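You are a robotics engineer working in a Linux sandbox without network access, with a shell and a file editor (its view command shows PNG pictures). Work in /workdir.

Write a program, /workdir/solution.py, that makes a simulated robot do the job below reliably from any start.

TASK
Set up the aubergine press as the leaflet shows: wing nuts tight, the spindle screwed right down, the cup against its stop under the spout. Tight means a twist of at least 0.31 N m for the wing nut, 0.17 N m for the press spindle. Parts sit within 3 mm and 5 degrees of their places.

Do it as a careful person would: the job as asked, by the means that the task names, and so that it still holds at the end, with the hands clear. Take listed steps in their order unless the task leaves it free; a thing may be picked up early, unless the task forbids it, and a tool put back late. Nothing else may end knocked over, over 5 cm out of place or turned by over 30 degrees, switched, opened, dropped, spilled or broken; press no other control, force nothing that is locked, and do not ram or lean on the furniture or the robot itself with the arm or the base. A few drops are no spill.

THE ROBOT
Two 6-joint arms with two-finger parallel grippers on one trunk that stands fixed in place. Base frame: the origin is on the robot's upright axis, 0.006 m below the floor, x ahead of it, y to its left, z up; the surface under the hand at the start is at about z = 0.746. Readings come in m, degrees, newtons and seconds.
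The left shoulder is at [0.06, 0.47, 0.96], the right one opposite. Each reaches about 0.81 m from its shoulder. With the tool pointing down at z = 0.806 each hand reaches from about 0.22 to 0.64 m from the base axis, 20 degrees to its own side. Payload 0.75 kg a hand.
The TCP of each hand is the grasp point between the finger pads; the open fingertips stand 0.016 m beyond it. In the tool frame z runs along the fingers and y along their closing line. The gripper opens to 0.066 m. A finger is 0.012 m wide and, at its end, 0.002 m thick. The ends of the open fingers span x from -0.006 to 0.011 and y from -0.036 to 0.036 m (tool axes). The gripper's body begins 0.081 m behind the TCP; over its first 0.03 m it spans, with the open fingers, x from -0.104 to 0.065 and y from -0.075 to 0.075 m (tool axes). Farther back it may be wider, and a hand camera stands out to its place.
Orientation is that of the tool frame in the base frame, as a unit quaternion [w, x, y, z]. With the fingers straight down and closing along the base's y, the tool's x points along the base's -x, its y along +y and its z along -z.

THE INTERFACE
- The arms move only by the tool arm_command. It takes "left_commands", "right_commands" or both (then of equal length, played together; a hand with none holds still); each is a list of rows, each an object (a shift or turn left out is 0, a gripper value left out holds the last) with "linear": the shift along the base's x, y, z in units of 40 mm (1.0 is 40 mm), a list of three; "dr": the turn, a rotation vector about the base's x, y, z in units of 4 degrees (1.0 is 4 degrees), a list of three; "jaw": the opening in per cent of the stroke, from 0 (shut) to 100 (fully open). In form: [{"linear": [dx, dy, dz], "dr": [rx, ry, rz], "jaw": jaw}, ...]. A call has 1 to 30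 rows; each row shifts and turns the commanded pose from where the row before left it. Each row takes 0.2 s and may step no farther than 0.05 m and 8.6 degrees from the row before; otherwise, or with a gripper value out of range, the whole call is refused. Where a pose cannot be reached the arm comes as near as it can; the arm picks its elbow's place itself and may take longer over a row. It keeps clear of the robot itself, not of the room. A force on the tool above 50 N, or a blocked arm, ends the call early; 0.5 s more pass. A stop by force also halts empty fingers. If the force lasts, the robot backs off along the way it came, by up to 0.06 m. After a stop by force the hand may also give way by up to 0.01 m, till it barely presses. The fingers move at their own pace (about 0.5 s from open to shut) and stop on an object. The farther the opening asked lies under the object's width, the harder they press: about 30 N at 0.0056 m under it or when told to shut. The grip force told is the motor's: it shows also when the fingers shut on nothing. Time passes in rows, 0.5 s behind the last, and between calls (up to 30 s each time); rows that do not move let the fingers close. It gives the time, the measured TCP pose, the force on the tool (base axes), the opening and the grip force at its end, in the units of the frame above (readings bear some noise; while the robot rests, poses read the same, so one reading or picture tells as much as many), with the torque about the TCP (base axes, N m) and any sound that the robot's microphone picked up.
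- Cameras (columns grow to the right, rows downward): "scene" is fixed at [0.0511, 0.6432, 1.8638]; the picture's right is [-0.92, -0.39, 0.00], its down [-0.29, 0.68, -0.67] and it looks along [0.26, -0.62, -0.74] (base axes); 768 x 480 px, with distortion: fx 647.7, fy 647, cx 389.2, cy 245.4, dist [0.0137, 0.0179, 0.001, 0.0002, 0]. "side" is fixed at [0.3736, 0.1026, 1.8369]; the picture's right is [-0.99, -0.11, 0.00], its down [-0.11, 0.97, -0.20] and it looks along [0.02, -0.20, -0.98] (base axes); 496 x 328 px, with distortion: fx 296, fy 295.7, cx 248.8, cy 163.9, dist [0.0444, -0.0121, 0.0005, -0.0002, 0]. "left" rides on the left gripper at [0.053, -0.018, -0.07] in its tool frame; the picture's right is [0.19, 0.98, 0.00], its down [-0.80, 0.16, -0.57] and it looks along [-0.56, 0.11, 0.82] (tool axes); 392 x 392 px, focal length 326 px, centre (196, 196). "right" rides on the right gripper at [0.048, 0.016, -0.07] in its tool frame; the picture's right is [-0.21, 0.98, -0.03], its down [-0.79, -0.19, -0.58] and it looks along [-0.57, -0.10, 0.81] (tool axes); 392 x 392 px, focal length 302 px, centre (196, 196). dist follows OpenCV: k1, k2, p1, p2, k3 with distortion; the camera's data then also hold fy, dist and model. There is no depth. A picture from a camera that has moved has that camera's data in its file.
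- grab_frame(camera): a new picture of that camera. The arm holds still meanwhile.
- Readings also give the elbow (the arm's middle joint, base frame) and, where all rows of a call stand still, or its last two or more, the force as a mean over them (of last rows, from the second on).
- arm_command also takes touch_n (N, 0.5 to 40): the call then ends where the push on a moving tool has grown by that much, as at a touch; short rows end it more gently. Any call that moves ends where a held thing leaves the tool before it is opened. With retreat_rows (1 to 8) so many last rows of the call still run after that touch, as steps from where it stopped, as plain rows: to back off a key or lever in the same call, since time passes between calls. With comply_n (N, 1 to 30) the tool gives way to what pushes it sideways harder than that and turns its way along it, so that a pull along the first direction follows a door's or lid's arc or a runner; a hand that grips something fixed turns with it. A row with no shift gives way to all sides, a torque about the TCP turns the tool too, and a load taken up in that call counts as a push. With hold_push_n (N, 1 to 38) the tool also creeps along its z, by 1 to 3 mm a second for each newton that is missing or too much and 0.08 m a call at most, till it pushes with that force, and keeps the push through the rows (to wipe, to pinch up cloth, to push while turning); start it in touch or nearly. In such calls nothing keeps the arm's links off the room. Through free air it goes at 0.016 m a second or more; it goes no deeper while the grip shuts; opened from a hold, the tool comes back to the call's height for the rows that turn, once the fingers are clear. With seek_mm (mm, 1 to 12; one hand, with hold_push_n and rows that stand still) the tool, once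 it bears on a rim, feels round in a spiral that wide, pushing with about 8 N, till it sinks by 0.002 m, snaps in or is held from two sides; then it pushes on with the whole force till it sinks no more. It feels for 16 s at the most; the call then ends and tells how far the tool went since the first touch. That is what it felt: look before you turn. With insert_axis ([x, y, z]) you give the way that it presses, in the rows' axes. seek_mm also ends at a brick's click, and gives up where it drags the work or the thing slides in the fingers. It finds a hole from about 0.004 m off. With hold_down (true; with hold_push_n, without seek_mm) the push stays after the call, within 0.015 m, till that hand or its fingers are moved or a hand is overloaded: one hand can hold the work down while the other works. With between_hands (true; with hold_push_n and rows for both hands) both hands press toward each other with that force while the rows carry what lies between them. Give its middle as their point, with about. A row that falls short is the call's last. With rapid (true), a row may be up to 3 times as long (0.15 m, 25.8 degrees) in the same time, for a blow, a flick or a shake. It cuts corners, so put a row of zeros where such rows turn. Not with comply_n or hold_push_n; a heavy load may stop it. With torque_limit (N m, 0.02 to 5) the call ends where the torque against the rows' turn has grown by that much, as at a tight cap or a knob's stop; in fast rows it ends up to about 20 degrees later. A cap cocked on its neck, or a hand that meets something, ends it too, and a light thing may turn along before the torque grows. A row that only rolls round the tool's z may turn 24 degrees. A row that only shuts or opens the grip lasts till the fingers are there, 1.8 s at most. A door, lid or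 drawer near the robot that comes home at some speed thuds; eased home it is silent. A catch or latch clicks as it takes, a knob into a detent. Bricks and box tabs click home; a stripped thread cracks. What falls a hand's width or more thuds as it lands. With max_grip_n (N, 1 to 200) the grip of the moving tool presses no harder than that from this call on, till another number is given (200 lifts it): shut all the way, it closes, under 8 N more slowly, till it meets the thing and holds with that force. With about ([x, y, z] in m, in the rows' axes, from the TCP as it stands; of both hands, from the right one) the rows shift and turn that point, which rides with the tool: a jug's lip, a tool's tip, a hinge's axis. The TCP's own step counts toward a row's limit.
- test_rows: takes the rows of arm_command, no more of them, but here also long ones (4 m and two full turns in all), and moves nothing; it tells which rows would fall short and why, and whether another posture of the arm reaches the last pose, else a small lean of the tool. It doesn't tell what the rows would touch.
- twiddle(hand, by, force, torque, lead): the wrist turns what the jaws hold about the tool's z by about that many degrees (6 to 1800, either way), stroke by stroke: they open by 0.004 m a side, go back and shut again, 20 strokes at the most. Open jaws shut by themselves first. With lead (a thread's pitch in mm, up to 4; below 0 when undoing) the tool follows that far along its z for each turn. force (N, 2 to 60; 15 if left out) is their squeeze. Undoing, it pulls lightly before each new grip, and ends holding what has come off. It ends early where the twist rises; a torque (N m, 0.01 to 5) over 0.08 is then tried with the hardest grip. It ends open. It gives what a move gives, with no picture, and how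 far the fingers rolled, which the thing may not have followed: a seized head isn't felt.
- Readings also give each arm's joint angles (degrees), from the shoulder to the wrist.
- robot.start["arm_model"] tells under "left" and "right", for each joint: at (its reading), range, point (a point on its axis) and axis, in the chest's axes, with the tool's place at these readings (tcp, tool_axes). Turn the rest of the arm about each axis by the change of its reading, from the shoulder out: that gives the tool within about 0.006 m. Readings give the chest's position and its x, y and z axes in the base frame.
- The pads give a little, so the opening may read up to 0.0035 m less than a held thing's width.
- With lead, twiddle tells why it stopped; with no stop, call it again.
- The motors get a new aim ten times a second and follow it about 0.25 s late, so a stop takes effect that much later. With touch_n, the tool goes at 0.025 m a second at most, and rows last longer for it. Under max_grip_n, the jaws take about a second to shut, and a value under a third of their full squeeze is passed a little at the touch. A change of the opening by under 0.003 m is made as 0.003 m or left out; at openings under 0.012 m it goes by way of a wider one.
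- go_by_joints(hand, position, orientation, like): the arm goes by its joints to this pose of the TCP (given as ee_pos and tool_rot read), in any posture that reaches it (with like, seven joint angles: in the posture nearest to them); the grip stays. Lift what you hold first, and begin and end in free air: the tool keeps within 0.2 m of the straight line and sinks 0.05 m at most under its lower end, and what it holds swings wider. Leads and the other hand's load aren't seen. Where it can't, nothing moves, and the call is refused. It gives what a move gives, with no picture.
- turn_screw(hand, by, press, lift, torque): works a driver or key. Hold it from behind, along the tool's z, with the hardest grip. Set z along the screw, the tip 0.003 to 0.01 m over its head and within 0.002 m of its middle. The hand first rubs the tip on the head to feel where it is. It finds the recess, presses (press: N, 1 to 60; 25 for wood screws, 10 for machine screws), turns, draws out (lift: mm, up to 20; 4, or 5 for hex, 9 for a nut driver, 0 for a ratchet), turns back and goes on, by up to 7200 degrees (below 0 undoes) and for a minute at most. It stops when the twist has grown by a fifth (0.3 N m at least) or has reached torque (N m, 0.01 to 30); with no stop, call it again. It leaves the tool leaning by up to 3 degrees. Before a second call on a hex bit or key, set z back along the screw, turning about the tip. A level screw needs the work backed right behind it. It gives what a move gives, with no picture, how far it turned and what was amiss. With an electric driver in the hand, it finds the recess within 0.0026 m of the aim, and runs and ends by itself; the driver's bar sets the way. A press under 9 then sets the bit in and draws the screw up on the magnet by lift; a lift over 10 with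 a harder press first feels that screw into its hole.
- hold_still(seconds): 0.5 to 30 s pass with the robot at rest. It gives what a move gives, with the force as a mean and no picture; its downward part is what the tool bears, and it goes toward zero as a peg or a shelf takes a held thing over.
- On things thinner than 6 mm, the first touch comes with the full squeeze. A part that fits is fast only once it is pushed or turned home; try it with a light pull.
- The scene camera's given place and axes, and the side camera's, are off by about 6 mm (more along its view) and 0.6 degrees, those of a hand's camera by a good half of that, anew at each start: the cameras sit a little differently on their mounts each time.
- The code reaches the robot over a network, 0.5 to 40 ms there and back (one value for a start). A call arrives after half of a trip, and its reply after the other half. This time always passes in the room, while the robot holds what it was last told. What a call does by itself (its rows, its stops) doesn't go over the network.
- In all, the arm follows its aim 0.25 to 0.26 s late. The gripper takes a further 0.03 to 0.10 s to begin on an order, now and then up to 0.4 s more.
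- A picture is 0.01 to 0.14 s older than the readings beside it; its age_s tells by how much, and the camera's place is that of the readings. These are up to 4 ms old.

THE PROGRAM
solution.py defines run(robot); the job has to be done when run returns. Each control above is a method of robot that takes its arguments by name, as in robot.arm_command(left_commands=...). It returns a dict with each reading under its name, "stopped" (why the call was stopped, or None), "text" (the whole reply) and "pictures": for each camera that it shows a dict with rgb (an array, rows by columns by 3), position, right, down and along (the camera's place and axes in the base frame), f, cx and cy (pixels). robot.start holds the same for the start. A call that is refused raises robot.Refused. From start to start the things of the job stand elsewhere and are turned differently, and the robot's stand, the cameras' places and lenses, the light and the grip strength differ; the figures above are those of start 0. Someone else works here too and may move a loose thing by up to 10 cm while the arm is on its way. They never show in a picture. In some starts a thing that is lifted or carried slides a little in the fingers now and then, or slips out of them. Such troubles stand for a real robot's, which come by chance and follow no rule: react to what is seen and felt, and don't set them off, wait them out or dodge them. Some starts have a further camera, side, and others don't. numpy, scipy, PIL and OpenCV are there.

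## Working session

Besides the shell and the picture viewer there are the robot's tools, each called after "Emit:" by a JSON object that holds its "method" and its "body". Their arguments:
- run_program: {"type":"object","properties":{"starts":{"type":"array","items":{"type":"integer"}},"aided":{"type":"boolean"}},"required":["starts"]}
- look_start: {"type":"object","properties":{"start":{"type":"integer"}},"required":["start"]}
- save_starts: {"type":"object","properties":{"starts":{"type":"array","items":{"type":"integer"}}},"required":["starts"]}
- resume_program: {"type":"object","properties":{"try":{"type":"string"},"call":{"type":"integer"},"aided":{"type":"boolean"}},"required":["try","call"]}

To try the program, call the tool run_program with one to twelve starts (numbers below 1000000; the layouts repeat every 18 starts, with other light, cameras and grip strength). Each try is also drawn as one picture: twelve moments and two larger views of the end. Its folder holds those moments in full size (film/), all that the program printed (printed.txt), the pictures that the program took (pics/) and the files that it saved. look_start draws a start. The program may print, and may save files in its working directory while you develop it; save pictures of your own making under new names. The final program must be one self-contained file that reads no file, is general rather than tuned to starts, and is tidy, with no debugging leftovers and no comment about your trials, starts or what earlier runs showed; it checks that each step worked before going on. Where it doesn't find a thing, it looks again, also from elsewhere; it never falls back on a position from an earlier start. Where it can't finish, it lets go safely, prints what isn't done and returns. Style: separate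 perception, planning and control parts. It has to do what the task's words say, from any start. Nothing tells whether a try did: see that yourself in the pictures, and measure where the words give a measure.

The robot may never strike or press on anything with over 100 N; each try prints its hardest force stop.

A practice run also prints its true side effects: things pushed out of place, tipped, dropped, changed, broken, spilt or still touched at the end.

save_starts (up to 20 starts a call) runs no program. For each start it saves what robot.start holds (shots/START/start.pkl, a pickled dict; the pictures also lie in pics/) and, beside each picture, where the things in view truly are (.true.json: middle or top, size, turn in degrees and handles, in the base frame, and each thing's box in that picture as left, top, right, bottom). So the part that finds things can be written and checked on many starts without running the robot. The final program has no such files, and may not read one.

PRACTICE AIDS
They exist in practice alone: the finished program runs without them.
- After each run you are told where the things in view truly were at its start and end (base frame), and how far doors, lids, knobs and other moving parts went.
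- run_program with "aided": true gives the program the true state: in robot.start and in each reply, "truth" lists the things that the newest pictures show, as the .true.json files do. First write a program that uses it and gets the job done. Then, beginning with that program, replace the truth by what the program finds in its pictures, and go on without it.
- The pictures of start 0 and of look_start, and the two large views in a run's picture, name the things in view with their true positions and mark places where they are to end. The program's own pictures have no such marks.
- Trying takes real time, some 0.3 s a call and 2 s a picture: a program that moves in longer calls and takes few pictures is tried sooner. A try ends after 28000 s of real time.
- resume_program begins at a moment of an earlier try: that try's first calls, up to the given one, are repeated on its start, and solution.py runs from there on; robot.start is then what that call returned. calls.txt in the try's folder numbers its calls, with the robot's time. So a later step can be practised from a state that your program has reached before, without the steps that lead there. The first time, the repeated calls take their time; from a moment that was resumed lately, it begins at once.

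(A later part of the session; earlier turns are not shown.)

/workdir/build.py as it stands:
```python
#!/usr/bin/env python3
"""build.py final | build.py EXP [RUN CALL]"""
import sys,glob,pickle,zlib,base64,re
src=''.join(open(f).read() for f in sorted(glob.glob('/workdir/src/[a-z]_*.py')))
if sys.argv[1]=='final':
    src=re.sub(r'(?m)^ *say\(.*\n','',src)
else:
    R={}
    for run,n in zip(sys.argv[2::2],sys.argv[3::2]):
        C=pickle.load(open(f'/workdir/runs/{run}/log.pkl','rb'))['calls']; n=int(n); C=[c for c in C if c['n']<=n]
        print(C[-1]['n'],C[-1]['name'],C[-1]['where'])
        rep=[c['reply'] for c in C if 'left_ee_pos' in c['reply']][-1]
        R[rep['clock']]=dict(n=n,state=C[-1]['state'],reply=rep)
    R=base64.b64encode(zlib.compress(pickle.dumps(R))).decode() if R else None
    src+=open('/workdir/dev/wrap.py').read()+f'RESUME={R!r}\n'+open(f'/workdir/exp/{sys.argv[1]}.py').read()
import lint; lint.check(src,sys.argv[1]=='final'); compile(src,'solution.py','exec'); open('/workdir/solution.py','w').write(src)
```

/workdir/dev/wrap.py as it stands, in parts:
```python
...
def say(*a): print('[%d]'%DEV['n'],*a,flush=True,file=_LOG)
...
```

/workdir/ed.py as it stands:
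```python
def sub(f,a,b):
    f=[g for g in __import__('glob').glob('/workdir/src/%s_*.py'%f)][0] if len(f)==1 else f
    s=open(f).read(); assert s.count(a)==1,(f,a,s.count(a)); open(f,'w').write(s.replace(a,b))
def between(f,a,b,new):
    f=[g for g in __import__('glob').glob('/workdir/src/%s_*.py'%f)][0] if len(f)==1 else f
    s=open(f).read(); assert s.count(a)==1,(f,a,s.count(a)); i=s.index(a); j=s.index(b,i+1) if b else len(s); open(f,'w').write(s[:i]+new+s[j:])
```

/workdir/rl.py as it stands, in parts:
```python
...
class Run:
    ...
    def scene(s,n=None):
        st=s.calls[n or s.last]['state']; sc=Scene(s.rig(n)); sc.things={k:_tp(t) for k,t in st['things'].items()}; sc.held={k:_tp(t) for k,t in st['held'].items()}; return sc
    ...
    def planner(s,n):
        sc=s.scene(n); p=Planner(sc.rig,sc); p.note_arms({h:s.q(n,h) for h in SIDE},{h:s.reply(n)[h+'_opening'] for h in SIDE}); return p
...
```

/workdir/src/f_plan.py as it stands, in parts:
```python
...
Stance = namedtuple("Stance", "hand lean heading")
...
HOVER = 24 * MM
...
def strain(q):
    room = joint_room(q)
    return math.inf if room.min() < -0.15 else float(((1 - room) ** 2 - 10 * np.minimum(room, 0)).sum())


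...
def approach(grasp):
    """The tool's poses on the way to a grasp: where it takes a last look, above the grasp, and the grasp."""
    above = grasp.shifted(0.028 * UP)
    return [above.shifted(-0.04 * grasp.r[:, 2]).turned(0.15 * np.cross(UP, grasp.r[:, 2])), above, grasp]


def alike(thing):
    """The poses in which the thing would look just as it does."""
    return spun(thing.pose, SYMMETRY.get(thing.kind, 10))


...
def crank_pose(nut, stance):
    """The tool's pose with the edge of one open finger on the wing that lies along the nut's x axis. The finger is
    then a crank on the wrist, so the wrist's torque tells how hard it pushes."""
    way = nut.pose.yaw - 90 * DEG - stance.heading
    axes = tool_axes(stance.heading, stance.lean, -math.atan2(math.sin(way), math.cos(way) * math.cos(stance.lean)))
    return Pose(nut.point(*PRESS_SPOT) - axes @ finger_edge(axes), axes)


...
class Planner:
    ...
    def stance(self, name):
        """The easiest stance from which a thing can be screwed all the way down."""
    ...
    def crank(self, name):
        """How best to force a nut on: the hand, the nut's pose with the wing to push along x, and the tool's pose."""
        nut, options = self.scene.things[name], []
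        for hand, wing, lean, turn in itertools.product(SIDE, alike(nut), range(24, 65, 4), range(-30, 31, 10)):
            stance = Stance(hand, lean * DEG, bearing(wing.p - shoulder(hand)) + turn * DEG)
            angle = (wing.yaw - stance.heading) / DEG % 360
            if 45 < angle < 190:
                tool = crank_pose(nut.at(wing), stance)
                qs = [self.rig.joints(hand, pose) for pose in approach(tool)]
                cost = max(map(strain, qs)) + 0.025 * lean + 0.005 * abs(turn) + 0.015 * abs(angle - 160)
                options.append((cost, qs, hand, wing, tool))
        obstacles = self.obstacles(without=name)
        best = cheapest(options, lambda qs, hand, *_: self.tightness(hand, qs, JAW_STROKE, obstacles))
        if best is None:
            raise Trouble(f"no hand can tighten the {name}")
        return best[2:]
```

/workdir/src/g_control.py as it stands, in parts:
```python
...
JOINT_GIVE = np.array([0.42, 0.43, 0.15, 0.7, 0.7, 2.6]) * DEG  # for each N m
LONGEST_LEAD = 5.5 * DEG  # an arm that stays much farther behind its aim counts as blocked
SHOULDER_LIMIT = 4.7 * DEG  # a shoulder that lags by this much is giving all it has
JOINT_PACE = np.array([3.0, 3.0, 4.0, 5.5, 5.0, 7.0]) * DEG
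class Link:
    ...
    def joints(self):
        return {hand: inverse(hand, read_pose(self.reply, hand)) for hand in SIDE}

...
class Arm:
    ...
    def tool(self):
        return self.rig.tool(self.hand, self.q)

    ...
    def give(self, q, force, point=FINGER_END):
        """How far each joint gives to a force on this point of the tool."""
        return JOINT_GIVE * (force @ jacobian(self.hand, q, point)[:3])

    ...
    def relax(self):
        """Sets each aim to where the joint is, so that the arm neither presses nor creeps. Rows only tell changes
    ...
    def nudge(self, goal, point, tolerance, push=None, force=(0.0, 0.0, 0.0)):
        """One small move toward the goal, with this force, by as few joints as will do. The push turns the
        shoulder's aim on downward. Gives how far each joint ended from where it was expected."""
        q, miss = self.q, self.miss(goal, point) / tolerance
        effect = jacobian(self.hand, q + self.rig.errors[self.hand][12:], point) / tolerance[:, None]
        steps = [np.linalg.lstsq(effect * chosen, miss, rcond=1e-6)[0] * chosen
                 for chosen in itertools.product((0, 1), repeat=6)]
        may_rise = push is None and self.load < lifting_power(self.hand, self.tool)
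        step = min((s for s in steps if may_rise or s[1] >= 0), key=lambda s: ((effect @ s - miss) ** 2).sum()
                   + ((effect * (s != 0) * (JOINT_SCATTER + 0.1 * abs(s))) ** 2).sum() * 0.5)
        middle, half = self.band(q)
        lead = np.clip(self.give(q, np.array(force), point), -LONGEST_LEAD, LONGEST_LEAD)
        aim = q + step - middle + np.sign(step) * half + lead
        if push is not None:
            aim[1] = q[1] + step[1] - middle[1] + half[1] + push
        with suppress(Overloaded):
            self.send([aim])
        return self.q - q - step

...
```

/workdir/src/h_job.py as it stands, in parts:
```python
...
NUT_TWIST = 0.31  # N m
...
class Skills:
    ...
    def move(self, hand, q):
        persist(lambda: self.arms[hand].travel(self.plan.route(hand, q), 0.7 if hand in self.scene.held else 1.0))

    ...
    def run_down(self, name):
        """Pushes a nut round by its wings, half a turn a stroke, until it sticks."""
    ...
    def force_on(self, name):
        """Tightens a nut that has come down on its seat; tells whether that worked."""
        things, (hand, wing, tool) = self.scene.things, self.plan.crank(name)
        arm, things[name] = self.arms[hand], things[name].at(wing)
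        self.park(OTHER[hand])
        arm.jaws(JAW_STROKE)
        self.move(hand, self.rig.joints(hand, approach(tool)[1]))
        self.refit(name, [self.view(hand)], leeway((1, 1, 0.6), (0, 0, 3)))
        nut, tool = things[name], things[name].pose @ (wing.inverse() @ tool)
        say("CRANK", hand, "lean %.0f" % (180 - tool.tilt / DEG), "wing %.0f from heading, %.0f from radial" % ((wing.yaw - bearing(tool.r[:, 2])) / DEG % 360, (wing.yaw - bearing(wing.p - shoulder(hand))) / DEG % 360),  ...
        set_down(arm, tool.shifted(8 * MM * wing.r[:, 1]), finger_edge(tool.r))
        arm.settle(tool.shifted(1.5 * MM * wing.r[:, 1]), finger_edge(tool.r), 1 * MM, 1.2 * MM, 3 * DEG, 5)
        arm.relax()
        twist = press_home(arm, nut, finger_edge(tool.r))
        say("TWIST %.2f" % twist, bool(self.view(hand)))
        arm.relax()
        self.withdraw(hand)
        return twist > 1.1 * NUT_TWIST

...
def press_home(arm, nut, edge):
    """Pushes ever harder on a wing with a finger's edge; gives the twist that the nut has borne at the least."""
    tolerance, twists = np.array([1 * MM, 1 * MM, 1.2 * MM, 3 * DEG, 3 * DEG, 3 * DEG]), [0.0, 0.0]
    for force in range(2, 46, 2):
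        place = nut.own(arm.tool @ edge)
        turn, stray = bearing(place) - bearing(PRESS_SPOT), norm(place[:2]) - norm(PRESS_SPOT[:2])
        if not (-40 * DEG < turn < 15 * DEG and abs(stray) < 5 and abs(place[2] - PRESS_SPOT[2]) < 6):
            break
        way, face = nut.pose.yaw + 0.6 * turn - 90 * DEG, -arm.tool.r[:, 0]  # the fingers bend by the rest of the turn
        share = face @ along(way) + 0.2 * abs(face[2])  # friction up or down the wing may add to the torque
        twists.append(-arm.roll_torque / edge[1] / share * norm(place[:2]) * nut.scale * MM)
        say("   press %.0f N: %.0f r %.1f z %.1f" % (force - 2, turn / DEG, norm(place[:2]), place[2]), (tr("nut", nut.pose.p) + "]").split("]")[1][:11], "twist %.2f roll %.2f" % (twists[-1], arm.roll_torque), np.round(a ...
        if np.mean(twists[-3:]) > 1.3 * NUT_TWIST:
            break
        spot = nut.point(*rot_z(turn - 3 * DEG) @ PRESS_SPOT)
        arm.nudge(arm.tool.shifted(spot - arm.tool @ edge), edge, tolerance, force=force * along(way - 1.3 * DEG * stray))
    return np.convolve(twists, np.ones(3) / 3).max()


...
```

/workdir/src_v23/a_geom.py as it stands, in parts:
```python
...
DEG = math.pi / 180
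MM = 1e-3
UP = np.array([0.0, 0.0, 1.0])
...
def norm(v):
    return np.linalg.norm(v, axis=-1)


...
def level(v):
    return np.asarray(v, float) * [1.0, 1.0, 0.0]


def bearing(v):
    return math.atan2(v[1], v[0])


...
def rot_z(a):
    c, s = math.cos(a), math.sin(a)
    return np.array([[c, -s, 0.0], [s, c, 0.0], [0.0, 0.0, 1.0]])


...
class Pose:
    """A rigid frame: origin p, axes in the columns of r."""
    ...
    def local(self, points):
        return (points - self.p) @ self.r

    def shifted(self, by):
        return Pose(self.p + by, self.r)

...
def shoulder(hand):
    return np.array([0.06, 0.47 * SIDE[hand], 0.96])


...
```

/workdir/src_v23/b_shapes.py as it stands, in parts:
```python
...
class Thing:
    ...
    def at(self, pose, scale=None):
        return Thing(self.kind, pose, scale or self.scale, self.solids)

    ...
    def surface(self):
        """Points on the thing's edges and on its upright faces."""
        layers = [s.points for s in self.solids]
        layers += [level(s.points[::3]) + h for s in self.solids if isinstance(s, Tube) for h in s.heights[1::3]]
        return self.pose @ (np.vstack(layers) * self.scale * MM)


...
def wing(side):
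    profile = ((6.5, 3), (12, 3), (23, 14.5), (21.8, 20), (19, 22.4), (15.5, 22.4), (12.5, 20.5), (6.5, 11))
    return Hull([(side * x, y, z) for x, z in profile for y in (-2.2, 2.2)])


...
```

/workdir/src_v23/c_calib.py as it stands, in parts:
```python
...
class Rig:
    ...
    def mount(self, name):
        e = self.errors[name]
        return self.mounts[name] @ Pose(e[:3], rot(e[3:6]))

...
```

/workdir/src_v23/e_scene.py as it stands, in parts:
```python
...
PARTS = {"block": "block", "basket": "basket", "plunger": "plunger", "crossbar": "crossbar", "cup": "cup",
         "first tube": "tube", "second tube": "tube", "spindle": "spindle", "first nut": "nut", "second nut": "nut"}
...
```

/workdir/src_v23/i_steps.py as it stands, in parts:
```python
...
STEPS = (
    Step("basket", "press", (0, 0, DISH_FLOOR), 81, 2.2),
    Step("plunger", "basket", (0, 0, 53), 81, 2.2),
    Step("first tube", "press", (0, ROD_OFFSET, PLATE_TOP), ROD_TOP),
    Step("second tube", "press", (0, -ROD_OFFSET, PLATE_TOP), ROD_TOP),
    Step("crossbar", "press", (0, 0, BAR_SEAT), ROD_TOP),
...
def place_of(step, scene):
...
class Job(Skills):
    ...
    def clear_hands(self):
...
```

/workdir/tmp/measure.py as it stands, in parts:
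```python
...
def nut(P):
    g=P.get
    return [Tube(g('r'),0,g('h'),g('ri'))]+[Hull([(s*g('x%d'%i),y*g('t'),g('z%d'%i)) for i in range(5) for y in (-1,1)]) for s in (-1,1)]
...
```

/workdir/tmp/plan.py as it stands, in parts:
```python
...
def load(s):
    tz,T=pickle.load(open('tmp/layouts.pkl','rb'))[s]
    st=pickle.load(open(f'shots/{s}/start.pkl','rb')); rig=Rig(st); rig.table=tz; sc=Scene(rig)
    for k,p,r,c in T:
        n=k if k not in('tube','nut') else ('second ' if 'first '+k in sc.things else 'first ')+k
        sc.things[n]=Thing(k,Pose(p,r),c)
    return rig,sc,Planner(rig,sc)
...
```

```bash
cd /workdir && cat > tmp/crank.py <<'EOF'
from plan import *
def one(s):
    rig,sc,pl=load(s); out=[]
    for st in STEPS[:7]:
        p=place_of(st,sc); sc.things[st.name]=sc.things[st.name].at(p.poses[0])
        if PARTS[st.name]!='nut': continue
        a=pl.stance(st.name)
        o='%2d %s [%s%.0f]'%(s,st.name[:3],a.hand[0],a.lean/DEG); t=time.time()
        for yaw in range(0,180,12):
            sc.things[st.name]=nut=sc.things[st.name].at(Pose(p.poses[0].p-8*MM*UP,rot_z(yaw*DEG)))
            try: hand,wing,tool=pl.crank(st.name)
            except Trouble: o+=' -------------'; continue
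            vis=[]
            for pose in approach(tool)[:2]:
                c=(pose@rig.mount(hand)).local(nut.surface()); vis.append((np.abs(c[:,:2]/c[:,2:]).max(1)<196/330).mean())
            o+=' %s%2d/%3d/%3d:%d%d'%(hand[0],round(180-tool.tilt/DEG),(wing.yaw-bearing(tool.r[:,2]))/DEG%360,(wing.yaw-bearing(wing.p-shoulder(hand)))/DEG%360,*(min(9,10*v) for v in vis))
        out.append(o+' %.1f'%((time.time()-t)/15))
    return '\n'.join(out)
if __name__=='__main__':
    from multiprocessing import Pool
    for l in Pool(2).imap(one,[int(a) for a in sys.argv[1:]] or range(18)): print(l,flush=True)
EOF
./py tmp/crank.py
```

```text
 0 fir [r33] r36/161/141:99 r32/153/153:99 r32/165/165:99 r36/167/177:99 r40/159/189:99 r40/171/201:99 r40/183/213:99 l64/152/132:99 l56/154/144:99 l56/156/156:99 l56/168/168:99 r32/123/ 93:99 r36/135/105:99 r36/147/117:99 r36/159/129:99 0.0
 0 sec [r24] r24/154/154:99 r24/156/166:99 r24/158/178:99 r24/160/190:99 r24/172/202:99 r24/184/214:99 r24/ 76/ 46:97 r24/ 88/ 58:98 r24/100/ 70:99 r24/112/ 82:99 r24/124/ 94:99 r24/136/106:99 r24/148/118:99 r24/160/130:99 r24/162/142:99 0.0
 1 fir [l24] l32/186/216:99 r64/152/142:98 l24/ 90/ 60:99 l24/102/ 72:99 l24/114/ 84:99 l28/126/ 96:99 l28/138/108:99 l28/150/120:99 l28/152/132:99 l28/154/144:99 l28/156/156:99 l28/158/168:99 l32/160/180:99 l32/162/192:99 l32/174/204:99 0.0
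 1 sec [r33] r36/160/140:99 r36/162/152:99 r36/164/164:99 r36/166/176:99 r40/168/188:99 r44/170/200:99 r44/182/212:99 l60/150/130:99 l60/162/142:99 l52/154/154:99 l56/156/166:99 l60/158/178:99 r36/134/104:99 r40/146/116:99 r40/158/128:99 0.0
 2 fir [l33] l40/185/215:99 r64/154/144:99 r64/166/156:99 l32/101/ 71:99 l32/113/ 83:99 l36/125/ 95:99 l36/137/107:99 l36/149/119:99 l36/151/131:99 l36/153/143:99 l36/155/155:99 l36/157/167:99 l36/159/179:99 l40/161/191:99 l40/173/203:99 0.0
 2 sec [r36] r40/153/143:99 r40/155/155:99 r40/157/167:99 r40/159/179:99 r44/161/191:99 r44/173/203:99 r44/185/215:99 l64/150/130:99 l60/152/142:99 l60/154/154:99 r36/113/ 83:99 r40/125/ 95:99 r40/137/107:99 r44/149/119:99 r40/151/131:99 0.0
 3 fir [l45] r52/156/136:99 r48/158/148:99 r48/160/160:99 r48/162/172:99 r52/164/184:99 r52/176/196:99 l52/144/114:99 l48/146/126:99 l48/158/138:99 l44/160/150:99 l44/162/162:99 l48/164/174:99 l48/166/186:99 l48/178/198:99 r52/144/124:99 0.0
 3 sec [r24] r24/158/148:99 r24/160/160:99 r24/162/172:99 r24/164/184:99 r24/166/196:99 r24/178/208:99 r28/ 70/ 40:98 r24/ 82/ 52:98 r24/ 94/ 64:99 r24/106/ 76:99 r24/118/ 88:99 r24/130/100:99 r24/142/112:99 r24/154/124:99 r24/156/136:99 0.0
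 4 fir [r48] r52/159/139:98 r48/161/151:99 r48/163/163:99 r52/165/175:98 r56/167/187:97 r56/179/199:97 l56/134/114:99 l56/146/126:99 l56/158/138:99 l52/160/150:99 l52/162/162:99 l52/164/174:99 l60/166/186:99 r52/135/115:99 r52/147/127:98 0.0
 4 sec [r24] r24/160/150:99 r24/162/162:99 r24/164/174:99 r24/166/186:99 r24/168/198:99 r24/180/210:99 r28/ 62/ 42:99 r28/ 84/ 54:99 r24/ 96/ 66:99 r24/108/ 78:99 r24/120/ 90:99 r24/132/102:99 r24/144/114:99 r24/156/126:99 r24/158/138:99 0.0
 5 fir [l36] r60/153/133:99 r56/155/145:99 r52/157/157:99 r56/159/169:99 r60/161/181:99 l40/129/ 99:99 l40/141/111:99 l44/153/123:99 l40/155/135:99 l40/157/147:99 l40/159/159:99 l40/161/171:99 l40/163/183:99 l44/165/195:99 l44/177/207:99 0.0
 5 sec [r24] r28/154/144:99 r28/156/156:99 r28/158/168:99 r28/160/180:99 r32/162/192:99 r32/174/204:99 r32/186/216:99 r32/ 68/ 48:99 r24/ 90/ 60:99 r24/102/ 72:99 r24/114/ 84:99 r24/126/ 96:99 r28/138/108:99 r28/150/120:99 r28/152/132:99 0.0
 6 fir [l33] l40/188/218:99 r56/154/144:99 r56/156/156:99 r56/168/168:99 l32/116/ 86:99 l36/128/ 98:99 l36/140/110:99 l36/152/122:99 l36/154/134:99 l32/156/146:99 l32/158/158:99 l36/160/170:99 l36/162/182:99 l40/164/194:99 l40/176/206:99 0.0
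 6 sec [r27] r32/153/143:99 r32/155/155:99 r32/157/167:99 r32/159/179:99 r36/161/191:99 r36/173/203:99 r36/185/215:99 l64/153/133:99 l60/155/145:99 r28/101/ 71:99 r28/113/ 83:99 r32/125/ 95:99 r32/137/107:99 r32/149/119:99 r32/151/131:99 0.0
 7 fir [r42] r44/157/137:99 r44/159/149:99 r44/161/161:99 r44/163/173:99 r48/165/185:99 r48/177/197:99 r48/189/209:99 l56/157/127:99 l52/159/139:99 l48/161/151:99 l48/163/163:99 l48/165/175:99 l52/167/187:99 l52/179/199:99 r48/155/125:99 0.0
 7 sec [r24] r24/158/148:99 r24/160/160:99 r24/162/172:99 r24/164/184:99 r24/166/196:99 r24/178/208:99 r24/ 70/ 40:99 r24/ 82/ 52:99 r24/ 94/ 64:99 r24/106/ 76:99 r24/118/ 88:99 r24/130/100:99 r24/142/112:99 r24/154/124:99 r24/156/136:99 0.0
 8 fir [l42] r48/155/135:99 r48/157/147:99 r48/159/159:99 r48/161/171:99 r52/163/183:99 r52/175/195:99 l48/144/114:99 l48/156/126:99 l44/158/138:99 l44/160/150:99 l44/162/162:99 l44/164/174:99 l44/166/186:99 l44/178/198:99 r52/153/123:99 0.0
 8 sec [r24] r24/156/146:99 r24/158/158:99 r24/160/170:99 r24/162/182:99 r24/164/194:99 r24/176/206:99 r24/188/218:99 r24/ 70/ 50:96 r24/ 92/ 62:99 r24/104/ 74:99 r24/116/ 86:99 r24/128/ 98:99 r24/140/110:99 r24/152/122:99 r24/154/134:99 0.0
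 9 fir [r39] r40/159/139:99 r40/161/151:99 r40/163/163:99 r40/165/175:99 r44/167/187:99 r44/179/199:99 r48/181/211:99 l56/149/129:99 l52/151/141:99 l52/153/153:99 l52/165/165:99 l52/167/177:99 l56/169/189:99 r44/145/115:99 r44/157/127:99 0.0
 9 sec [r24] r24/161/151:99 r24/163/163:99 r24/165/175:99 r24/157/187:99 r24/169/199:99 r24/181/211:99 r24/ 73/ 43:99 r24/ 85/ 55:99 r24/ 97/ 67:99 r24/109/ 79:99 r24/121/ 91:99 r24/133/103:99 r24/145/115:99 r24/157/127:99 r24/159/139:99 0.0
10 fir [l36] l44/186/216:99 r60/155/145:98 r60/157/157:98 r60/159/169:98 l36/114/ 84:99 l36/126/ 96:99 l40/138/108:99 l40/150/120:99 l36/152/132:99 l36/154/144:99 l36/156/156:99 l36/158/168:99 l40/160/180:99 l44/162/192:99 l44/174/204:99 0.0
10 sec [r33] r36/153/143:99 r36/155/155:99 r36/157/167:99 r36/159/179:99 r40/161/191:99 r40/173/203:99 r40/185/215:99 l64/151/131:99 l60/153/143:99 r28/ 91/ 71:99 r32/113/ 83:99 r36/125/ 95:99 r36/137/107:99 r36/149/119:99 r36/151/131:99 0.0
11 fir [l42] r52/155/135:98 r52/157/147:98 r52/159/159:98 r52/161/171:98 r56/163/183:97 r56/175/195:97 l48/143/113:99 l48/155/125:99 l44/157/137:99 l44/159/149:99 l44/161/161:99 l44/163/173:99 l44/165/185:99 l44/177/197:99 l44/189/209:99 0.0
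11 sec [r24] r28/156/146:99 r28/158/158:99 r28/160/170:99 r28/162/182:99 r32/164/194:99 r32/176/206:99 r32/188/218:99 r32/ 60/ 50:99 r24/ 92/ 62:99 r24/104/ 74:99 r24/116/ 86:99 r24/128/ 98:99 r28/140/110:99 r28/152/122:99 r28/154/134:99 0.0
12 fir [l42] r52/156/136:99 r52/158/148:99 r48/160/160:99 r52/162/172:99 r56/164/184:99 r56/176/196:99 l48/143/113:99 l48/155/125:99 l44/157/137:99 l44/159/149:99 l44/161/161:99 l44/163/173:99 l48/165/185:99 l48/177/197:99 l48/189/209:99 0.0
12 sec [r24] r24/156/146:99 r24/158/158:99 r24/160/170:99 r24/162/182:99 r28/164/194:99 r28/176/206:99 r28/188/218:99 r28/ 70/ 50:98 r24/ 92/ 62:99 r24/104/ 74:99 r24/116/ 86:99 r24/128/ 98:99 r24/140/110:99 r24/152/122:99 r24/154/134:99 0.0
13 fir [l36] r60/153/133:99 r56/155/145:99 r52/157/157:99 r56/159/169:99 r60/161/181:99 l40/129/ 99:99 l40/141/111:99 l40/153/123:99 l40/155/135:99 l36/157/147:99 l36/159/159:99 l40/161/171:99 l40/163/183:99 l44/165/195:99 l44/177/207:99 0.0
13 sec [r24] r28/153/143:99 r28/155/155:99 r28/157/167:99 r28/159/179:99 r32/161/191:99 r32/173/203:99 r32/185/215:99 l64/144/134:99 l64/156/146:99 r24/101/ 71:99 r24/113/ 83:99 r24/125/ 95:99 r28/137/107:99 r28/149/119:99 r28/151/131:99 0.0
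14 fir [l36] l44/189/219:99 r52/155/145:99 r52/157/157:99 r52/169/169:99 r60/161/181:99 l36/129/ 99:99 l40/141/111:99 l40/153/123:99 l36/155/135:99 l36/157/147:99 l36/159/159:99 l36/161/171:99 l40/163/183:99 l44/165/195:99 l44/177/207:99 0.0
14 sec [r24] r24/154/144:99 r24/156/156:99 r28/158/168:99 r28/160/180:99 r32/162/192:99 r32/174/204:99 r32/186/216:99 r32/ 68/ 48:99 r24/ 90/ 60:99 r24/102/ 72:99 r24/114/ 84:99 r24/126/ 96:99 r28/138/108:99 r28/150/120:99 r28/162/132:99 0.0
15 fir [l45] r52/156/136:99 r48/158/148:99 r48/160/160:99 r48/162/172:99 r52/164/184:99 r52/176/196:99 l52/143/113:99 l52/155/125:99 l48/157/137:99 l48/159/149:99 l44/161/161:99 l48/163/173:99 l48/165/185:99 l48/177/197:99 r52/144/124:99 0.0
15 sec [r24] r24/158/148:99 r24/160/160:99 r24/162/172:99 r24/164/184:99 r24/166/196:99 r24/178/208:99 r28/ 60/ 40:95 r28/ 82/ 52:97 r24/ 94/ 64:99 r24/106/ 76:99 r24/118/ 88:99 r24/130/100:99 r24/142/112:99 r24/154/124:99 r24/156/136:99 0.0
16 fir [l42] r52/155/135:99 r48/157/147:99 r48/159/159:99 r52/161/171:99 r52/163/183:99 r52/175/195:99 l48/143/113:99 l44/145/125:99 l44/157/137:99 l44/159/149:99 l44/161/161:99 l44/163/173:99 l48/165/185:99 l48/177/197:99 r52/143/123:99 0.0
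16 sec [r24] r24/158/148:99 r24/160/160:99 r24/162/172:99 r24/164/184:99 r28/166/196:99 r24/178/208:99 r32/ 70/ 40:99 r28/ 82/ 52:99 r24/ 94/ 64:99 r24/106/ 76:99 r24/118/ 88:99 r24/130/100:99 r24/142/112:99 r24/154/124:99 r24/156/136:99 0.0
17 fir [l36] l44/187/217:99 r64/165/145:97 r56/157/157:99 r56/169/169:98 r64/161/181:97 l36/127/ 97:99 l40/139/109:99 l40/151/121:99 l36/153/133:99 l36/155/145:99 l36/157/157:99 l36/159/169:99 l40/161/181:99 l44/163/193:99 l44/175/205:99 0.0
17 sec [r30] r32/154/144:99 r32/156/156:99 r32/158/168:99 r32/160/180:99 r36/162/192:99 r36/174/204:99 r36/186/216:99 l64/142/132:99 r28/ 90/ 60:99 r28/102/ 72:99 r28/114/ 84:99 r32/126/ 96:99 r32/138/108:99 r32/150/120:99 r32/152/132:99 0.0
```

```bash
cd /workdir && python3 - <<'EOF'
from ed import *
sub('f','alike(nut), range(24, 65, 4)','alike(nut), range(24, 61, 4)')
sub('h','''        self.move(hand, self.rig.joints(hand, approach(tool)[1]))
''','''        self.move(hand, self.rig.joints(hand, approach(tool)[0]))
''')
EOF
cat > exp/t3.py <<'EOF'
def experiment(j):
    name=[s.name for s in STEPS if s.name in j.scene.loose][0]
    for h,a in j.arms.items(): a.relax()
    j.run_down(name)
    def crank(name,hand='left'):
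        nut=j.scene.things[name]; o=[]
        for wing,lean,turn in itertools.product(alike(nut),(56,60,64,68),(0,5,10,15,20)):
            st=Stance(hand,lean*DEG,bearing(wing.p-shoulder(hand))+turn*DEG); ang=(wing.yaw-st.heading)/DEG%360
            tool=crank_pose(nut.at(wing),st)
            if 100<ang<220: o.append((max(strain(j.rig.joints(hand,p)) for p in approach(tool))+0.05*lean+0.05*abs(ang-160),hand,wing,tool))
        b=min(o,key=lambda x:x[0]); say('cost',b[0]); return b[1:]
    j.planner.crank=crank
    say('OK',j.force_on(name))
    j.planner.crank=lambda n: crank(n,'right')
    say('OK',j.force_on('first nut'))
    j.clear_hands()
EOF
python3 build.py t3 022_start28 1126
```

```text
1126 arm_command experiment>work>assemble>tighten>screw_nut>slide>persist><lambda>>travel>follow
ATTR? {'pt', '_replace', 'detectAndCompute'}
```

Emit:
{"method": "resume_program", "body": {"try": "022_start28", "call": 1126, "aided": true}}

```text
start 28: the program ran to its end; ended at 1875 s after 78 calls; force stops 0; side effects: none; picture: runs/027_start28/film.png
truly, at the start (base frame, m): press basket middle [0.449, 0.197, 0.775], turned -118.0 degrees; wooden plunger middle [0.621, 0.241, 0.759], turned -88.0 degrees; spacer tube middle [0.552, -0.236, 0.841], turned 58.0 degrees; spacer tube middle [0.577, -0.255, 0.841], turned -81.0 degrees; crossbar middle [0.442, -0.301, 0.746], turned -97.0 degrees; drip cup middle [0.715, 0.271, 0.756], turned -59.0 degrees; wing nut middle [0.428, 0.324, 0.748], turned -102.0 degrees; wing nut middle [0.643, 0.345, 0.748], turned -124.0 degrees; press spindle middle [0.613, -0.332, 0.787], turned 8.0 degrees
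truly, at the end (base frame, m): press basket middle [0.577, -0.006, 0.843], turned -46.0 degrees; wooden plunger middle [0.577, -0.006, 0.876], turned -60.0 degrees; spacer tube middle [0.581, 0.08, 0.826], turned -168.0 degrees; spacer tube middle [0.576, -0.09, 0.826], turned -62.0 degrees; crossbar middle [0.578, -0.005, 0.908], turned -92.0 degrees; drip cup middle [0.715, 0.271, 0.756], turned -59.0 degrees; wing nut middle [0.575, -0.09, 0.924], turned 148.0 degrees; wing nut middle [0.581, 0.08, 0.924], turned 72.0 degrees; press spindle middle [0.613, -0.332, 0.787], turned 8.0 degrees
```

```bash
cd /workdir && r=$(ls runs | tail -1); echo $r; cat runs/$r/say.txt | grep -v "q0.[0-4]" | cut -c1-200; ls runs/$r/pics | grep png
```

```text
027_start28
[1128] STANCE right [33.   36.49] 36
[1131]   fit#0 nut  [1131] q0.78 n127 d [0.24 0.08 0.52] [ 0.   -0.    4.66]
[1131] STROKE 215 [574.63 -89.48 914.72] 54 [0.575, -0.09, 0.924] yaw -126.0 tilt 0 z [0.913, 0.935]
[1135]    sweep 197 drag 1.0 [16.79  9.92]  yaw -135.0 15
[1136]    sweep 176 drag 1.1 [15.76 13.62]  yaw -146.0 16
[1137]    sweep 166 drag 1.0 [15.57 13.19]  yaw -154.0 3
[1138]    sweep 151 drag 1.8 [15.32 13.63]  yaw -168.0 8
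[1139]    sweep 133 drag 2.2 [16.17 14.43]  yaw 173.0  2
[1140]    sweep 119 drag 2.3 [15.43 11.31]  yaw 161.0  26
[1141]    sweep 113 drag 2.7 [13.4  12.07]  yaw 158.0  9
[1142]    sweep 109 drag 3.8 [12.03 12.15]  yaw 156.0  20
[1143]    sweep 107 drag 5.0 [11.33 11.92]  yaw 155.0  26
[1147]   fit#4 nut  [1147] q0.73 n109 d [ 0.49 -0.2  -0.46] [ 0.    0.   11.11]
[1147] cost 4.971655313939072
[1152]   fit#8 nut  [1152] q0.78 n127 d [1.21 1.5  0.61] [-0.   0.  -0.1]
[1152] CRANK left lean 68 wing 182 from heading, 202 from radial 155 [0.575, -0.09, 0.924] yaw 155.0 tilt 0 z [0.913, 0.934]
[1160]    press 0 N: 4 r 17.4 z 12.3  yaw 155.0  twist 0.03 roll -0.06 [13. 17. -2.] [-0.02 -0.   -0.23  0.52  0.08 -0.42]
[1161]    press 2 N: -0 r 18.9 z 12.5  yaw 155.0  twist 0.09 roll -0.18 [ -7. -13.  -2.] [-0.39  0.04  0.06 -1.16  0.21  0.34]
[1162]    press 4 N: -1 r 19.1 z 11.3  yaw 155.0  twist 0.09 roll -0.17 [ 9.  6. -2.] [-1.24  0.11 -0.64  0.63  0.88 -1.56]
[1163]    press 6 N: -1 r 19.0 z 10.7  yaw 155.0  twist 0.18 roll -0.36 [23. 22. -1.] [-1.86  0.07 -0.46  0.34  0.83 -1.76]
[1164]    press 8 N: -1 r 19.0 z 11.2  yaw 155.0  twist 0.22 roll -0.42 [16. 11. -2.] [-2.39  0.12 -0.16 -0.93  1.12 -0.94]
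[1165]    press 10 N: -2 r 18.8 z 10.9  yaw 154.0  twist 0.25 roll -0.48 [22. 14. -3.] [-2.98  0.1  -0.24 -0.46  1.44 -1.66]
[1166]    press 12 N: -6 r 18.8 z 10.7  yaw 152.0  twist 0.31 roll -0.61 [27. 22. -3.] [-3.56  0.26 -0.67  0.38  1.71 -2.76]
[1167]    press 14 N: -7 r 18.8 z 10.9  yaw 151.0  twist 0.33 roll -0.64 [25. 18. -3.] [-4.29  0.08 -0.2  -0.23  1.76 -2.18]
[1168]    press 16 N: -10 r 19.1 z 11.4  yaw 149.0  twist 0.40 roll -0.77 [20.  7. -4.] [-4.83  0.2  -0.11 -1.11  1.96 -2.12]
[1169]    press 18 N: -10 r 19.2 z 11.2  yaw 149.0  twist 0.41 roll -0.78 [30. 19. -4.] [-5.48  0.13 -0.14 -0.83  2.55 -2.33]
[1170]    press 20 N: -11 r 20.0 z 11.4  yaw 148.0  twist 0.42 roll -0.75 [29. 19. -4.] [-5.75  0.11 -0.17 -0.35  2.25 -2.9 ]
[1171] TWIST 0.41 True
[1174] OK True
[1174] cost 5.314887322528882
[1180]   fit#12 nut  [1180] q0.75 n131 d [-0.24 -1.44  0.25] [ 0.  -0.  -0.1]
[1180] CRANK right lean 68 wing 187 from heading, 207 from radial 74 [0.581, 0.08, 0.924] yaw 74.0 tilt 0 z [0.913, 0.934]
[1186]    press 0 N: 5 r 17.7 z 14.1  yaw 74.0 t twist 0.02 roll -0.04 [ 4.  6. -1.] [ 0.01 -0.    0.02  0.02 -0.02 -0.02]
[1187]    press 2 N: 0 r 17.1 z 13.9  yaw 74.0 t twist 0.02 roll -0.04 [ 1.  0. -2.] [0.44 0.01 0.1  0.32 0.49 0.08]
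[1188]    press 4 N: -1 r 17.4 z 13.7  yaw 74.0 t twist 0.06 roll -0.12 [13. 12. -2.] [ 0.87  0.1  -0.11  0.03  1.12  1.04]
[1189]    press 6 N: -0 r 17.5 z 13.7  yaw 74.0 t twist 0.18 roll -0.38 [12.  7. -2.] [1.68 0.07 0.01 0.17 0.87 1.51]
[1190]    press 8 N: -1 r 17.6 z 13.9  yaw 74.0 t twist 0.24 roll -0.50 [ 4. -5. -2.] [2.21 0.11 0.1  0.47 1.05 1.61]
[1191]    press 10 N: -1 r 17.9 z 14.0  yaw 74.0 t twist 0.23 roll -0.46 [20. 10. -2.] [ 2.77  0.18 -0.02  0.46  1.41  2.11]
[1192]    press 12 N: -1 r 17.9 z 13.9  yaw 74.0 t twist 0.27 roll -0.55 [29. 19.  1.] [ 3.34  0.22 -0.15  0.17  1.81  2.72]
[1193]    press 14 N: -2 r 17.9 z 14.0  yaw 73.0 t twist 0.28 roll -0.57 [15.  0. -3.] [3.89 0.09 0.28 0.86 1.82 2.02]
[1194]    press 16 N: -2 r 18.4 z 13.8  yaw 73.0 t twist 0.34 roll -0.68 [37. 26. -2.] [ 4.54  0.21 -0.02  0.45  2.21  2.74]
[1195]    press 18 N: -2 r 18.3 z 14.0  yaw 73.0 t twist 0.36 roll -0.72 [31. 13. -2.] [5.05 0.22 0.06 0.59 2.6  3.26]
[1196]    press 20 N: -4 r 18.7 z 13.9  yaw 73.0 t twist 0.43 roll -0.84 [20. -2. -5.] [5.63 0.08 0.41 0.75 2.29 3.09]
[1197]    press 22 N: -6 r 19.9 z 14.2  yaw 72.0 t twist 0.38 roll -0.70 [16. -6. -7.] [5.66 0.25 0.27 1.43 2.42 2.89]
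[1199] TWIST 0.39 True
[1202] OK True
[1204] real time 127 s, cpu 1 s
1194_right.png
1210_right.png
1215_left.png
1234_left.png
1243_right.png
1263_right.png
```

```bash
cd /workdir && python3 - <<'EOF'
from ed import *
sub('f','if 45 < angle < 190:','if 40 < angle < 172:')
sub('f','abs(angle - 160)','abs(angle - 150)')
sub('g','''LONGEST_LEAD = 5.5 * DEG  # an arm that stays much farther behind its aim counts as blocked
''','''LONGEST_LEAD = 0.075  # for one joint; an arm that stays 0.1 m behind its aim counts as blocked
''')
sub('g','''        lead = np.clip(self.give(q, np.array(force), point), -LONGEST_LEAD, LONGEST_LEAD)
        aim = q + step - middle + np.sign(step) * half + lead
''','''        longest = LONGEST_LEAD / norm(self.tool.p - shoulder(self.hand))
        aim = q + step - middle + np.sign(step) * half + self.give(q, np.array(force), point).clip(-longest, longest)
''')
sub('h','> 1.3 * NUT_TWIST','> 1.5 * NUT_TWIST')
sub('h','> 1.1 * NUT_TWIST','> 1.25 * NUT_TWIST')
EOF
sed -i 's/range(0,180,12)/range(0,180,6)/' tmp/crank.py; ./py tmp/crank.py > tmp/crank.txt; grep -c -- "------" tmp/crank.txt; grep -oE "[lr][0-9]{2}/ [4-7][0-9]/ [0-9]+:.." tmp/crank.txt | sort | tr '\n' ' '; sed -i 's/if 100<ang<220/if 40<ang<175/; s/(0,5,10,15,20)/range(-30,31,5)/; s/(56,60,64,68)/(56,60,64,68,72)/' exp/t3.py; python3 build.py t3 022_start28 1126
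```

```text
0
l36/ 69/ 59:73 l40/ 45/ 35:61 l40/ 51/ 41:61 l40/ 57/ 47:62 l40/ 63/ 53:72 l44/ 43/ 23:51 l44/ 49/ 29:61 r24/ 42/ 22:98 r24/ 52/ 22:96 r24/ 55/ 25:99 r24/ 58/ 28:96 r24/ 58/ 28:99 r24/ 61/ 31:99 r24/ 64/ 34:96 r24/ 64/ 34:99 r24/ 67/ 37:99 r24/ 70/ 40:97 r24/ 70/ 40:99 r24/ 70/ 50:96 r24/ 73/ 43:99 r24/ 76/ 46:97 r24/ 76/ 46:99 r24/ 78/ 58:97 r24/ 79/ 49:99 r28/ 42/ 32:97 r28/ 46/ 26:94 r28/ 48/ 28:97 r28/ 48/ 38:97 r28/ 52/ 32:95 r28/ 54/ 34:95 r28/ 54/ 44:97 r28/ 58/ 38:95 r28/ 60/ 40:95 r28/ 62/ 42:99 r28/ 64/ 34:97 r28/ 64/ 54:99 r28/ 66/ 46:96 r28/ 66/ 46:99 r28/ 66/ 56:99 r28/ 68/ 48:99 r28/ 69/ 59:99 r28/ 70/ 40:98 r28/ 70/ 50:98 r28/ 74/ 44:95 r28/ 76/ 46:98 r28/ 76/ 56:98 r28/ 78/ 58:99 r32/ 40/ 30:99 r32/ 42/ 22:95 r32/ 42/ 32:99 r32/ 44/ 24:99 r32/ 45/ 35:99 r32/ 46/ 26:96 r32/ 46/ 36:99 r32/ 48/ 28:95 r32/ 48/ 28:99 r32/ 48/ 38:99 r32/ 51/ 41:99 r32/ 52/ 22:96 r32/ 52/ 42:99 r32/ 52/ 42:99 r32/ 54/ 44:99 r32/ 60/ 30:99 r32/ 60/ 50:99 r32/ 64/ 34:99 r32/ 66/ 36:99 r32/ 67/ 47:99 r32/ 68/ 48:99 r32/ 68/ 48:99 r32/ 70/ 40:99 r32/ 73/ 53:99 r32/ 74/ 54:99 r36/ 43/ 23:99 r36/ 44/ 24:98 r36/ 44/ 24:99 r36/ 46/ 26:99 r36/ 46/ 36:99 r36/ 49/ 29:99 r36/ 50/ 30:98 r36/ 52/ 22:99 r36/ 52/ 42:99 r36/ 56/ 36:99 r36/ 58/ 48:99 r36/ 64/ 54:99 r40/ 44/ 24:99 r40/ 50/ 30:99 r44/ 43/ 23:97 1126 arm_command experiment>work>assemble>tighten>screw_nut>slide>persist><lambda>>travel>follow
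ATTR? {'pt', '_replace', 'detectAndCompute'}
```

Emit:
{"method": "resume_program", "body": {"try": "022_start28", "call": 1126, "aided": true}}

```text
start 28: the program ran to its end; ended at 1865 s after 65 calls; force stops 0; side effects: none; picture: runs/028_start28/film.png
truly, at the start (base frame, m): press basket middle [0.449, 0.197, 0.775], turned -118.0 degrees; wooden plunger middle [0.621, 0.241, 0.759], turned -88.0 degrees; spacer tube middle [0.552, -0.236, 0.841], turned 58.0 degrees; spacer tube middle [0.577, -0.255, 0.841], turned -81.0 degrees; crossbar middle [0.442, -0.301, 0.746], turned -97.0 degrees; drip cup middle [0.715, 0.271, 0.756], turned -59.0 degrees; wing nut middle [0.428, 0.324, 0.748], turned -102.0 degrees; wing nut middle [0.643, 0.345, 0.748], turned -124.0 degrees; press spindle middle [0.613, -0.332, 0.787], turned 8.0 degrees
truly, at the end (base frame, m): press basket middle [0.577, -0.006, 0.843], turned -46.0 degrees; wooden plunger middle [0.577, -0.006, 0.876], turned -60.0 degrees; spacer tube middle [0.581, 0.08, 0.826], turned -168.0 degrees; spacer tube middle [0.576, -0.09, 0.826], turned -62.0 degrees; crossbar middle [0.578, -0.005, 0.908], turned -92.0 degrees; drip cup middle [0.715, 0.271, 0.756], turned -59.0 degrees; wing nut middle [0.575, -0.09, 0.924], turned 156.0 degrees; wing nut middle [0.581, 0.08, 0.924], turned 74.0 degrees; press spindle middle [0.613, -0.332, 0.787], turned 8.0 degrees
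```

```bash
cd /workdir && r=$(ls runs | tail -1); echo $r; cat runs/$r/say.txt | grep -v "q0.[0-4]" | grep -v sweep | cut -c1-200; ls runs/$r/pics | grep png
```

```text
028_start28
[1128] STANCE right [33.   36.49] 36
[1131]   fit#0 nut  [1131] q0.78 n127 d [ 0.47 -0.01  0.47] [-0.   -0.    4.67]
[1131] STROKE 215 [574.85 -89.57 914.67] 54 [0.575, -0.09, 0.924] yaw -126.0 tilt 0 z [0.913, 0.935]
[1146]   fit#4 nut  [1146] q0.75 n107 d [ 0.44  0.06 -0.38] [0.   0.   8.37]
[1146]   fit#5 nut  [1146] q0.50 n102 d [ 0.   -0.06 -0.18] [ 0.   -0.   -7.72]
[1146] cost 5.723387440470286
[1151]   fit#8 nut  [1151] q0.78 n125 d [0.81 0.94 1.  ] [-0.   -0.    0.56]
[1151] CRANK left lean 72 wing 172 from heading, 202 from radial 156 [0.575, -0.09, 0.924] yaw 156.0 tilt 0 z [0.913, 0.934]
[1160]    press 0 N: 5 r 17.7 z 14.8  yaw 156.0  twist 0.03 roll -0.06 [11. 13. -0.] [ 0.02 -0.04  0.15 -0.11 -0.02  0.16]
[1161]    press 2 N: -1 r 17.8 z 10.9  yaw 156.0  twist 0.01 roll -0.03 [17. 19. -2.] [-0.48 -0.01 -0.42  0.42  0.35 -1.  ]
[1163] TWIST 0.01 True
[1166] OK False
[1166] cost inf
[1172]   fit#12 nut  [1172] q0.77 n132 d [-3.44 -2.34 -1.05] [ 0.   -0.   -0.64]
[1172] CRANK right lean 56 wing 58 from heading, 27 from radial 73 [0.581, 0.08, 0.924] yaw 74.0 tilt 0 z [0.913, 0.934]
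[1186] TWIST 0.00 True
[1189] OK False
[1191] real time 104 s, cpu 1 s
1194_right.png
1209_right.png
1214_left.png
1226_left.png
1235_right.png
1249_right.png
```

```bash
cd /workdir && python3 - <<'EOF'
from ed import *
sub('h','''        self.move(hand, self.rig.joints(hand, approach(tool)[0]))
''','''        self.move(hand, self.rig.joints(hand, approach(tool.shifted(level(wing.p - tool.p)))[0]))
''')
EOF
python3 - <<'EOF'
s=open('/workdir/tmp/crank.py').read()
s=s.replace("for pose in approach(tool)[:2]:","for pose in approach(tool.shifted(level(wing.p - tool.p)))[:1]:")
s=s.replace(":%d%d'",":%d:%.1f:%.1f'").replace("for v in vis))","for v in vis),strain(rig.joints(hand,pose)),strain(rig.joints(hand,tool)))")
open('/workdir/tmp/crank.py','w').write(s)
EOF
./py tmp/crank.py > tmp/crank.txt; grep -c -- "------" tmp/crank.txt; python3 - <<'EOF'
import re
t=re.findall(r'([lr]\d\d)/ *(\d+)/ *(\d+):(\d):([\d.inf]+):([\d.inf]+)',open('/workdir/tmp/crank.txt').read())
print(len(t),[x for x in t if int(x[3])<9]); print([x for x in t if float(x[4])>0.6 or float(x[5])>0.3])
EOF
python3 build.py all
```

```text
0
1080 [('r60', '140', '130', '5', '1.5', '0.5'), ('r60', '146', '136', '6', '1.6', '0.5'), ('r60', '152', '142', '8', '1.8', '0.4'), ('r60', '148', '148', '7', '0.8', '0.5'), ('r60', '128', '118', '2', '1.0', '0.5'), ('r60', '134', '124', '3', '1.3', '0.5'), ('r36', '122', '92', '8', '0.3', '0.0'), ('r36', '128', '98', '8', '0.3', '0.0'), ('r36', '134', '104', '8', '0.4', '0.0'), ('r40', '140', '110', '8', '0.1', '0.0'), ('l40', '45', '35', '6', '0.0', '0.0'), ('l40', '51', '41', '5', '0.0', '0.0'), ('l40', '57', '47', '5', '0.0', '0.0'), ('l40', '63', '53', '5', '0.0', '0.0'), ('l36', '69', '59', '7', '0.0', '0.0'), ('l44', '43', '23', '5', '0.0', '0.0'), ('l44', '49',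 '29', '4', '0.0', '0.0'), ('l60', '116', '106', '6', '0.8', '0.4'), ('l60', '122', '112', '7', '0.9', '0.4'), ('r48', '146', '136', '8', '0.1', '0.0'), ('r56', '142', '112', '7', '0.1', '0.0'), ('r48', '138', '118', '7', '0.3', '0.0'), ('r52', '144', '124', '8', '0.1', '0.0'), ('r52', '141', '111', '8', '0.3', '0.0'), ('r48', '143', '123', '8', '0.3', '0.0'), ('r60', '143', '133', '4', '0.7', '0.4'), ('r60', '149', '139', '6', '0.7', '0.4'), ('r60', '155', '145', '8', '0.7', '0.4'), ('r60', '151', '151', '6', '0.5', '0.5'), ('r60', '157', '157', '8', '0.5', '0.5'), ('r60', '131', '121', '2', '0.6', '0.4'), ('r60', '137', '127', '2', '0.7', '0.4'), ('r32', '143', '143', '8', '0.1', '0.0'), ('l60', '123', '113', '8', '0.7', '0.5'), ('r32', '113', '83', '7', '0.4', '0.0'), ('r32', '119', '89', '7', '0.5', '0.0'), ('r36', '125', '95', '5', '0.1', '0.0'), ('r36', '131', '101', '6', '0.1', '0.0'), ('r36', '137', '107', '7', '0.2', '0.0'), ('r36', '143', '113', '7', '0.2', '0.0'), ('r36', '149', '119', '8', '0.2', '0.0'), ('r36', '145', '125', '8', '0.0', '0.0'), ('r52', '145', '135', '4', '0.1', '0.0'), ('r52', '151', '141', '5', '0.1', '0.0'), ('r48', '147', '147', '5', '0.4', '0.1'), ('r48', '153', '153', '7', '0.4', '0.1'), ('r52', '149', '159', '5', '0.1', '0.0'), ('r52', '155', '165', '7', '0.1', '0.0'), ('r52', '161', '171', '8', '0.1', '0.0'), ('r56', '157', '177', '7', '0.1', '0.0'), ('r56', '163', '183', '8', '0.1', '0.0'), ('r60', '147', '117', '4', '0.2', '0.0'), ('r52', '143', '123', '4', '0.3', '0.0'), ('r52', '149', '129', '5', '0.3', '0.0'), ('l52', '131', '101', '7', '0.2', '0.0'), ('r56', '142', '112', '8', '0.2', '0.0')]
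[('r60', '140', '130', '5', '1.5', '0.5'), ('r60', '146', '136', '6', '1.6', '0.5'), ('r60', '152', '142', '8', '1.8', '0.4'), ('r60', '148', '148', '7', '0.8', '0.5'), ('r60', '128', '118', '2', '1.0', '0.5'), ('r60', '134', '124', '3', '1.3', '0.5'), ('l60', '116', '106', '6', '0.8', '0.4'), ('l60', '122', '112', '7', '0.9', '0.4'), ('l60', '128', '118', '9', '0.9', '0.4'), ('l60', '134', '124', '9', '1.0', '0.4'), ('l60', '140', '130', '9', '1.0', '0.4'), ('l60', '146', '136', '9', '1.1', '0.4'), ('l60', '142', '142', '9', '0.7', '0.4'), ('l60', '148', '148', '9', '0.7', '0.4'), ('r32', '91', '71', '9', '0.7', '0.0'), ('r56', '142', '132', '9', '0.7', '0.2'), ('r56', '148', '138', '9', '0.7', '0.2'), ('l60', '119', '109', '9', '0.9', '0.4'), ('l60', '125', '115', '9', '0.9', '0.4'), ('l60', '131', '121', '9', '1.0', '0.4'), ('l60', '137', '127', '9', '1.1', '0.4'), ('l60', '143', '133', '9', '1.3', '0.4'), ('l60', '149', '139', '9', '1.5', '0.4'), ('l60', '145', '145', '9', '0.8', '0.5'), ('r60', '143', '133', '4', '0.7', '0.4'), ('r60', '149', '139', '6', '0.7', '0.4'), ('r60', '155', '145', '8', '0.7', '0.4'), ('r60', '151', '151', '6', '0.5', '0.5'), ('r60', '157', '157', '8', '0.5', '0.5'), ('l32', '96', '66', '9', '0.9', '0.0'), ('r60', '131', '121', '2', '0.6', '0.4'), ('r60', '137', '127', '2', '0.7', '0.4'), ('l60', '123', '113', '8', '0.7', '0.5'), ('l60', '129', '119', '9', '0.7', '0.5'), ('l60', '135', '125', '9', '0.7', '0.4'), ('l60', '141', '131', '9', '0.8', '0.4'), ('l60', '147', '137', '9', '0.8', '0.4'), ('l60', '153', '143', '9', '0.8', '0.4'), ('r56', '143', '133', '9', '0.7', '0.2'), ('r56', '149', '139', '9', '0.7', '0.2')]
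ATTR? {'detectAndCompute', 'pt', '_replace'}
```

```bash
cd /workdir && python3 - <<'EOF'
from ed import *
sub('h','approach(tool.shifted(level(wing.p - tool.p)))[0]','backed_off(tool)')
sub('f','''                qs = [self.rig.joints(hand, pose) for pose in approach(tool)]
''','''                qs = [self.rig.joints(hand, pose) for pose in (backed_off(tool), tool.shifted(HOVER * UP), tool)]
''')
sub('f','''                cost = max(map(strain, qs)) + 0.025 * lean + 0.005''','''                cost = 2 * max(map(strain, qs)) + 0.025 * lean + 0.005''')
sub('f','''def alike(thing):''','''def backed_off(tool):
    return tool.shifted(-0.06 * tool.r[:, 2])


def alike(thing):''')
sub('tmp/crank.py','approach(tool.shifted(level(wing.p - tool.p)))[:1]','[backed_off(tool)]')
EOF
./py tmp/crank.py > tmp/crank.txt; grep -c -- "------" tmp/crank.txt; python3 - <<'EOF'
import re
t=re.findall(r'([lr]\d\d)/ *(\d+)/ *(\d+):(\d):([\d.inf]+):([\d.inf]+)',open('/workdir/tmp/crank.txt').read())
print(len(t),[x for x in t if int(x[3])<9]); print([x for x in t if float(x[4])>0.6 or float(x[5])>0.3])
EOF
python3 build.py all
```

```text
0
1080 [('l40', '45', '35', '8', '0.0', '0.0'), ('l40', '51', '41', '8', '0.0', '0.0'), ('l40', '57', '47', '8', '0.0', '0.0'), ('l36', '63', '53', '8', '0.0', '0.0'), ('l36', '69', '59', '8', '0.0', '0.0'), ('l44', '43', '23', '8', '0.0', '0.0'), ('l44', '49', '29', '8', '0.0', '0.0')]
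[('r60', '143', '133', '9', '0.5', '0.4'), ('r60', '149', '139', '9', '0.5', '0.4'), ('r60', '155', '145', '9', '0.5', '0.4'), ('r60', '137', '127', '9', '0.5', '0.4')]
ATTR? {'detectAndCompute', 'pt', '_replace'}
```

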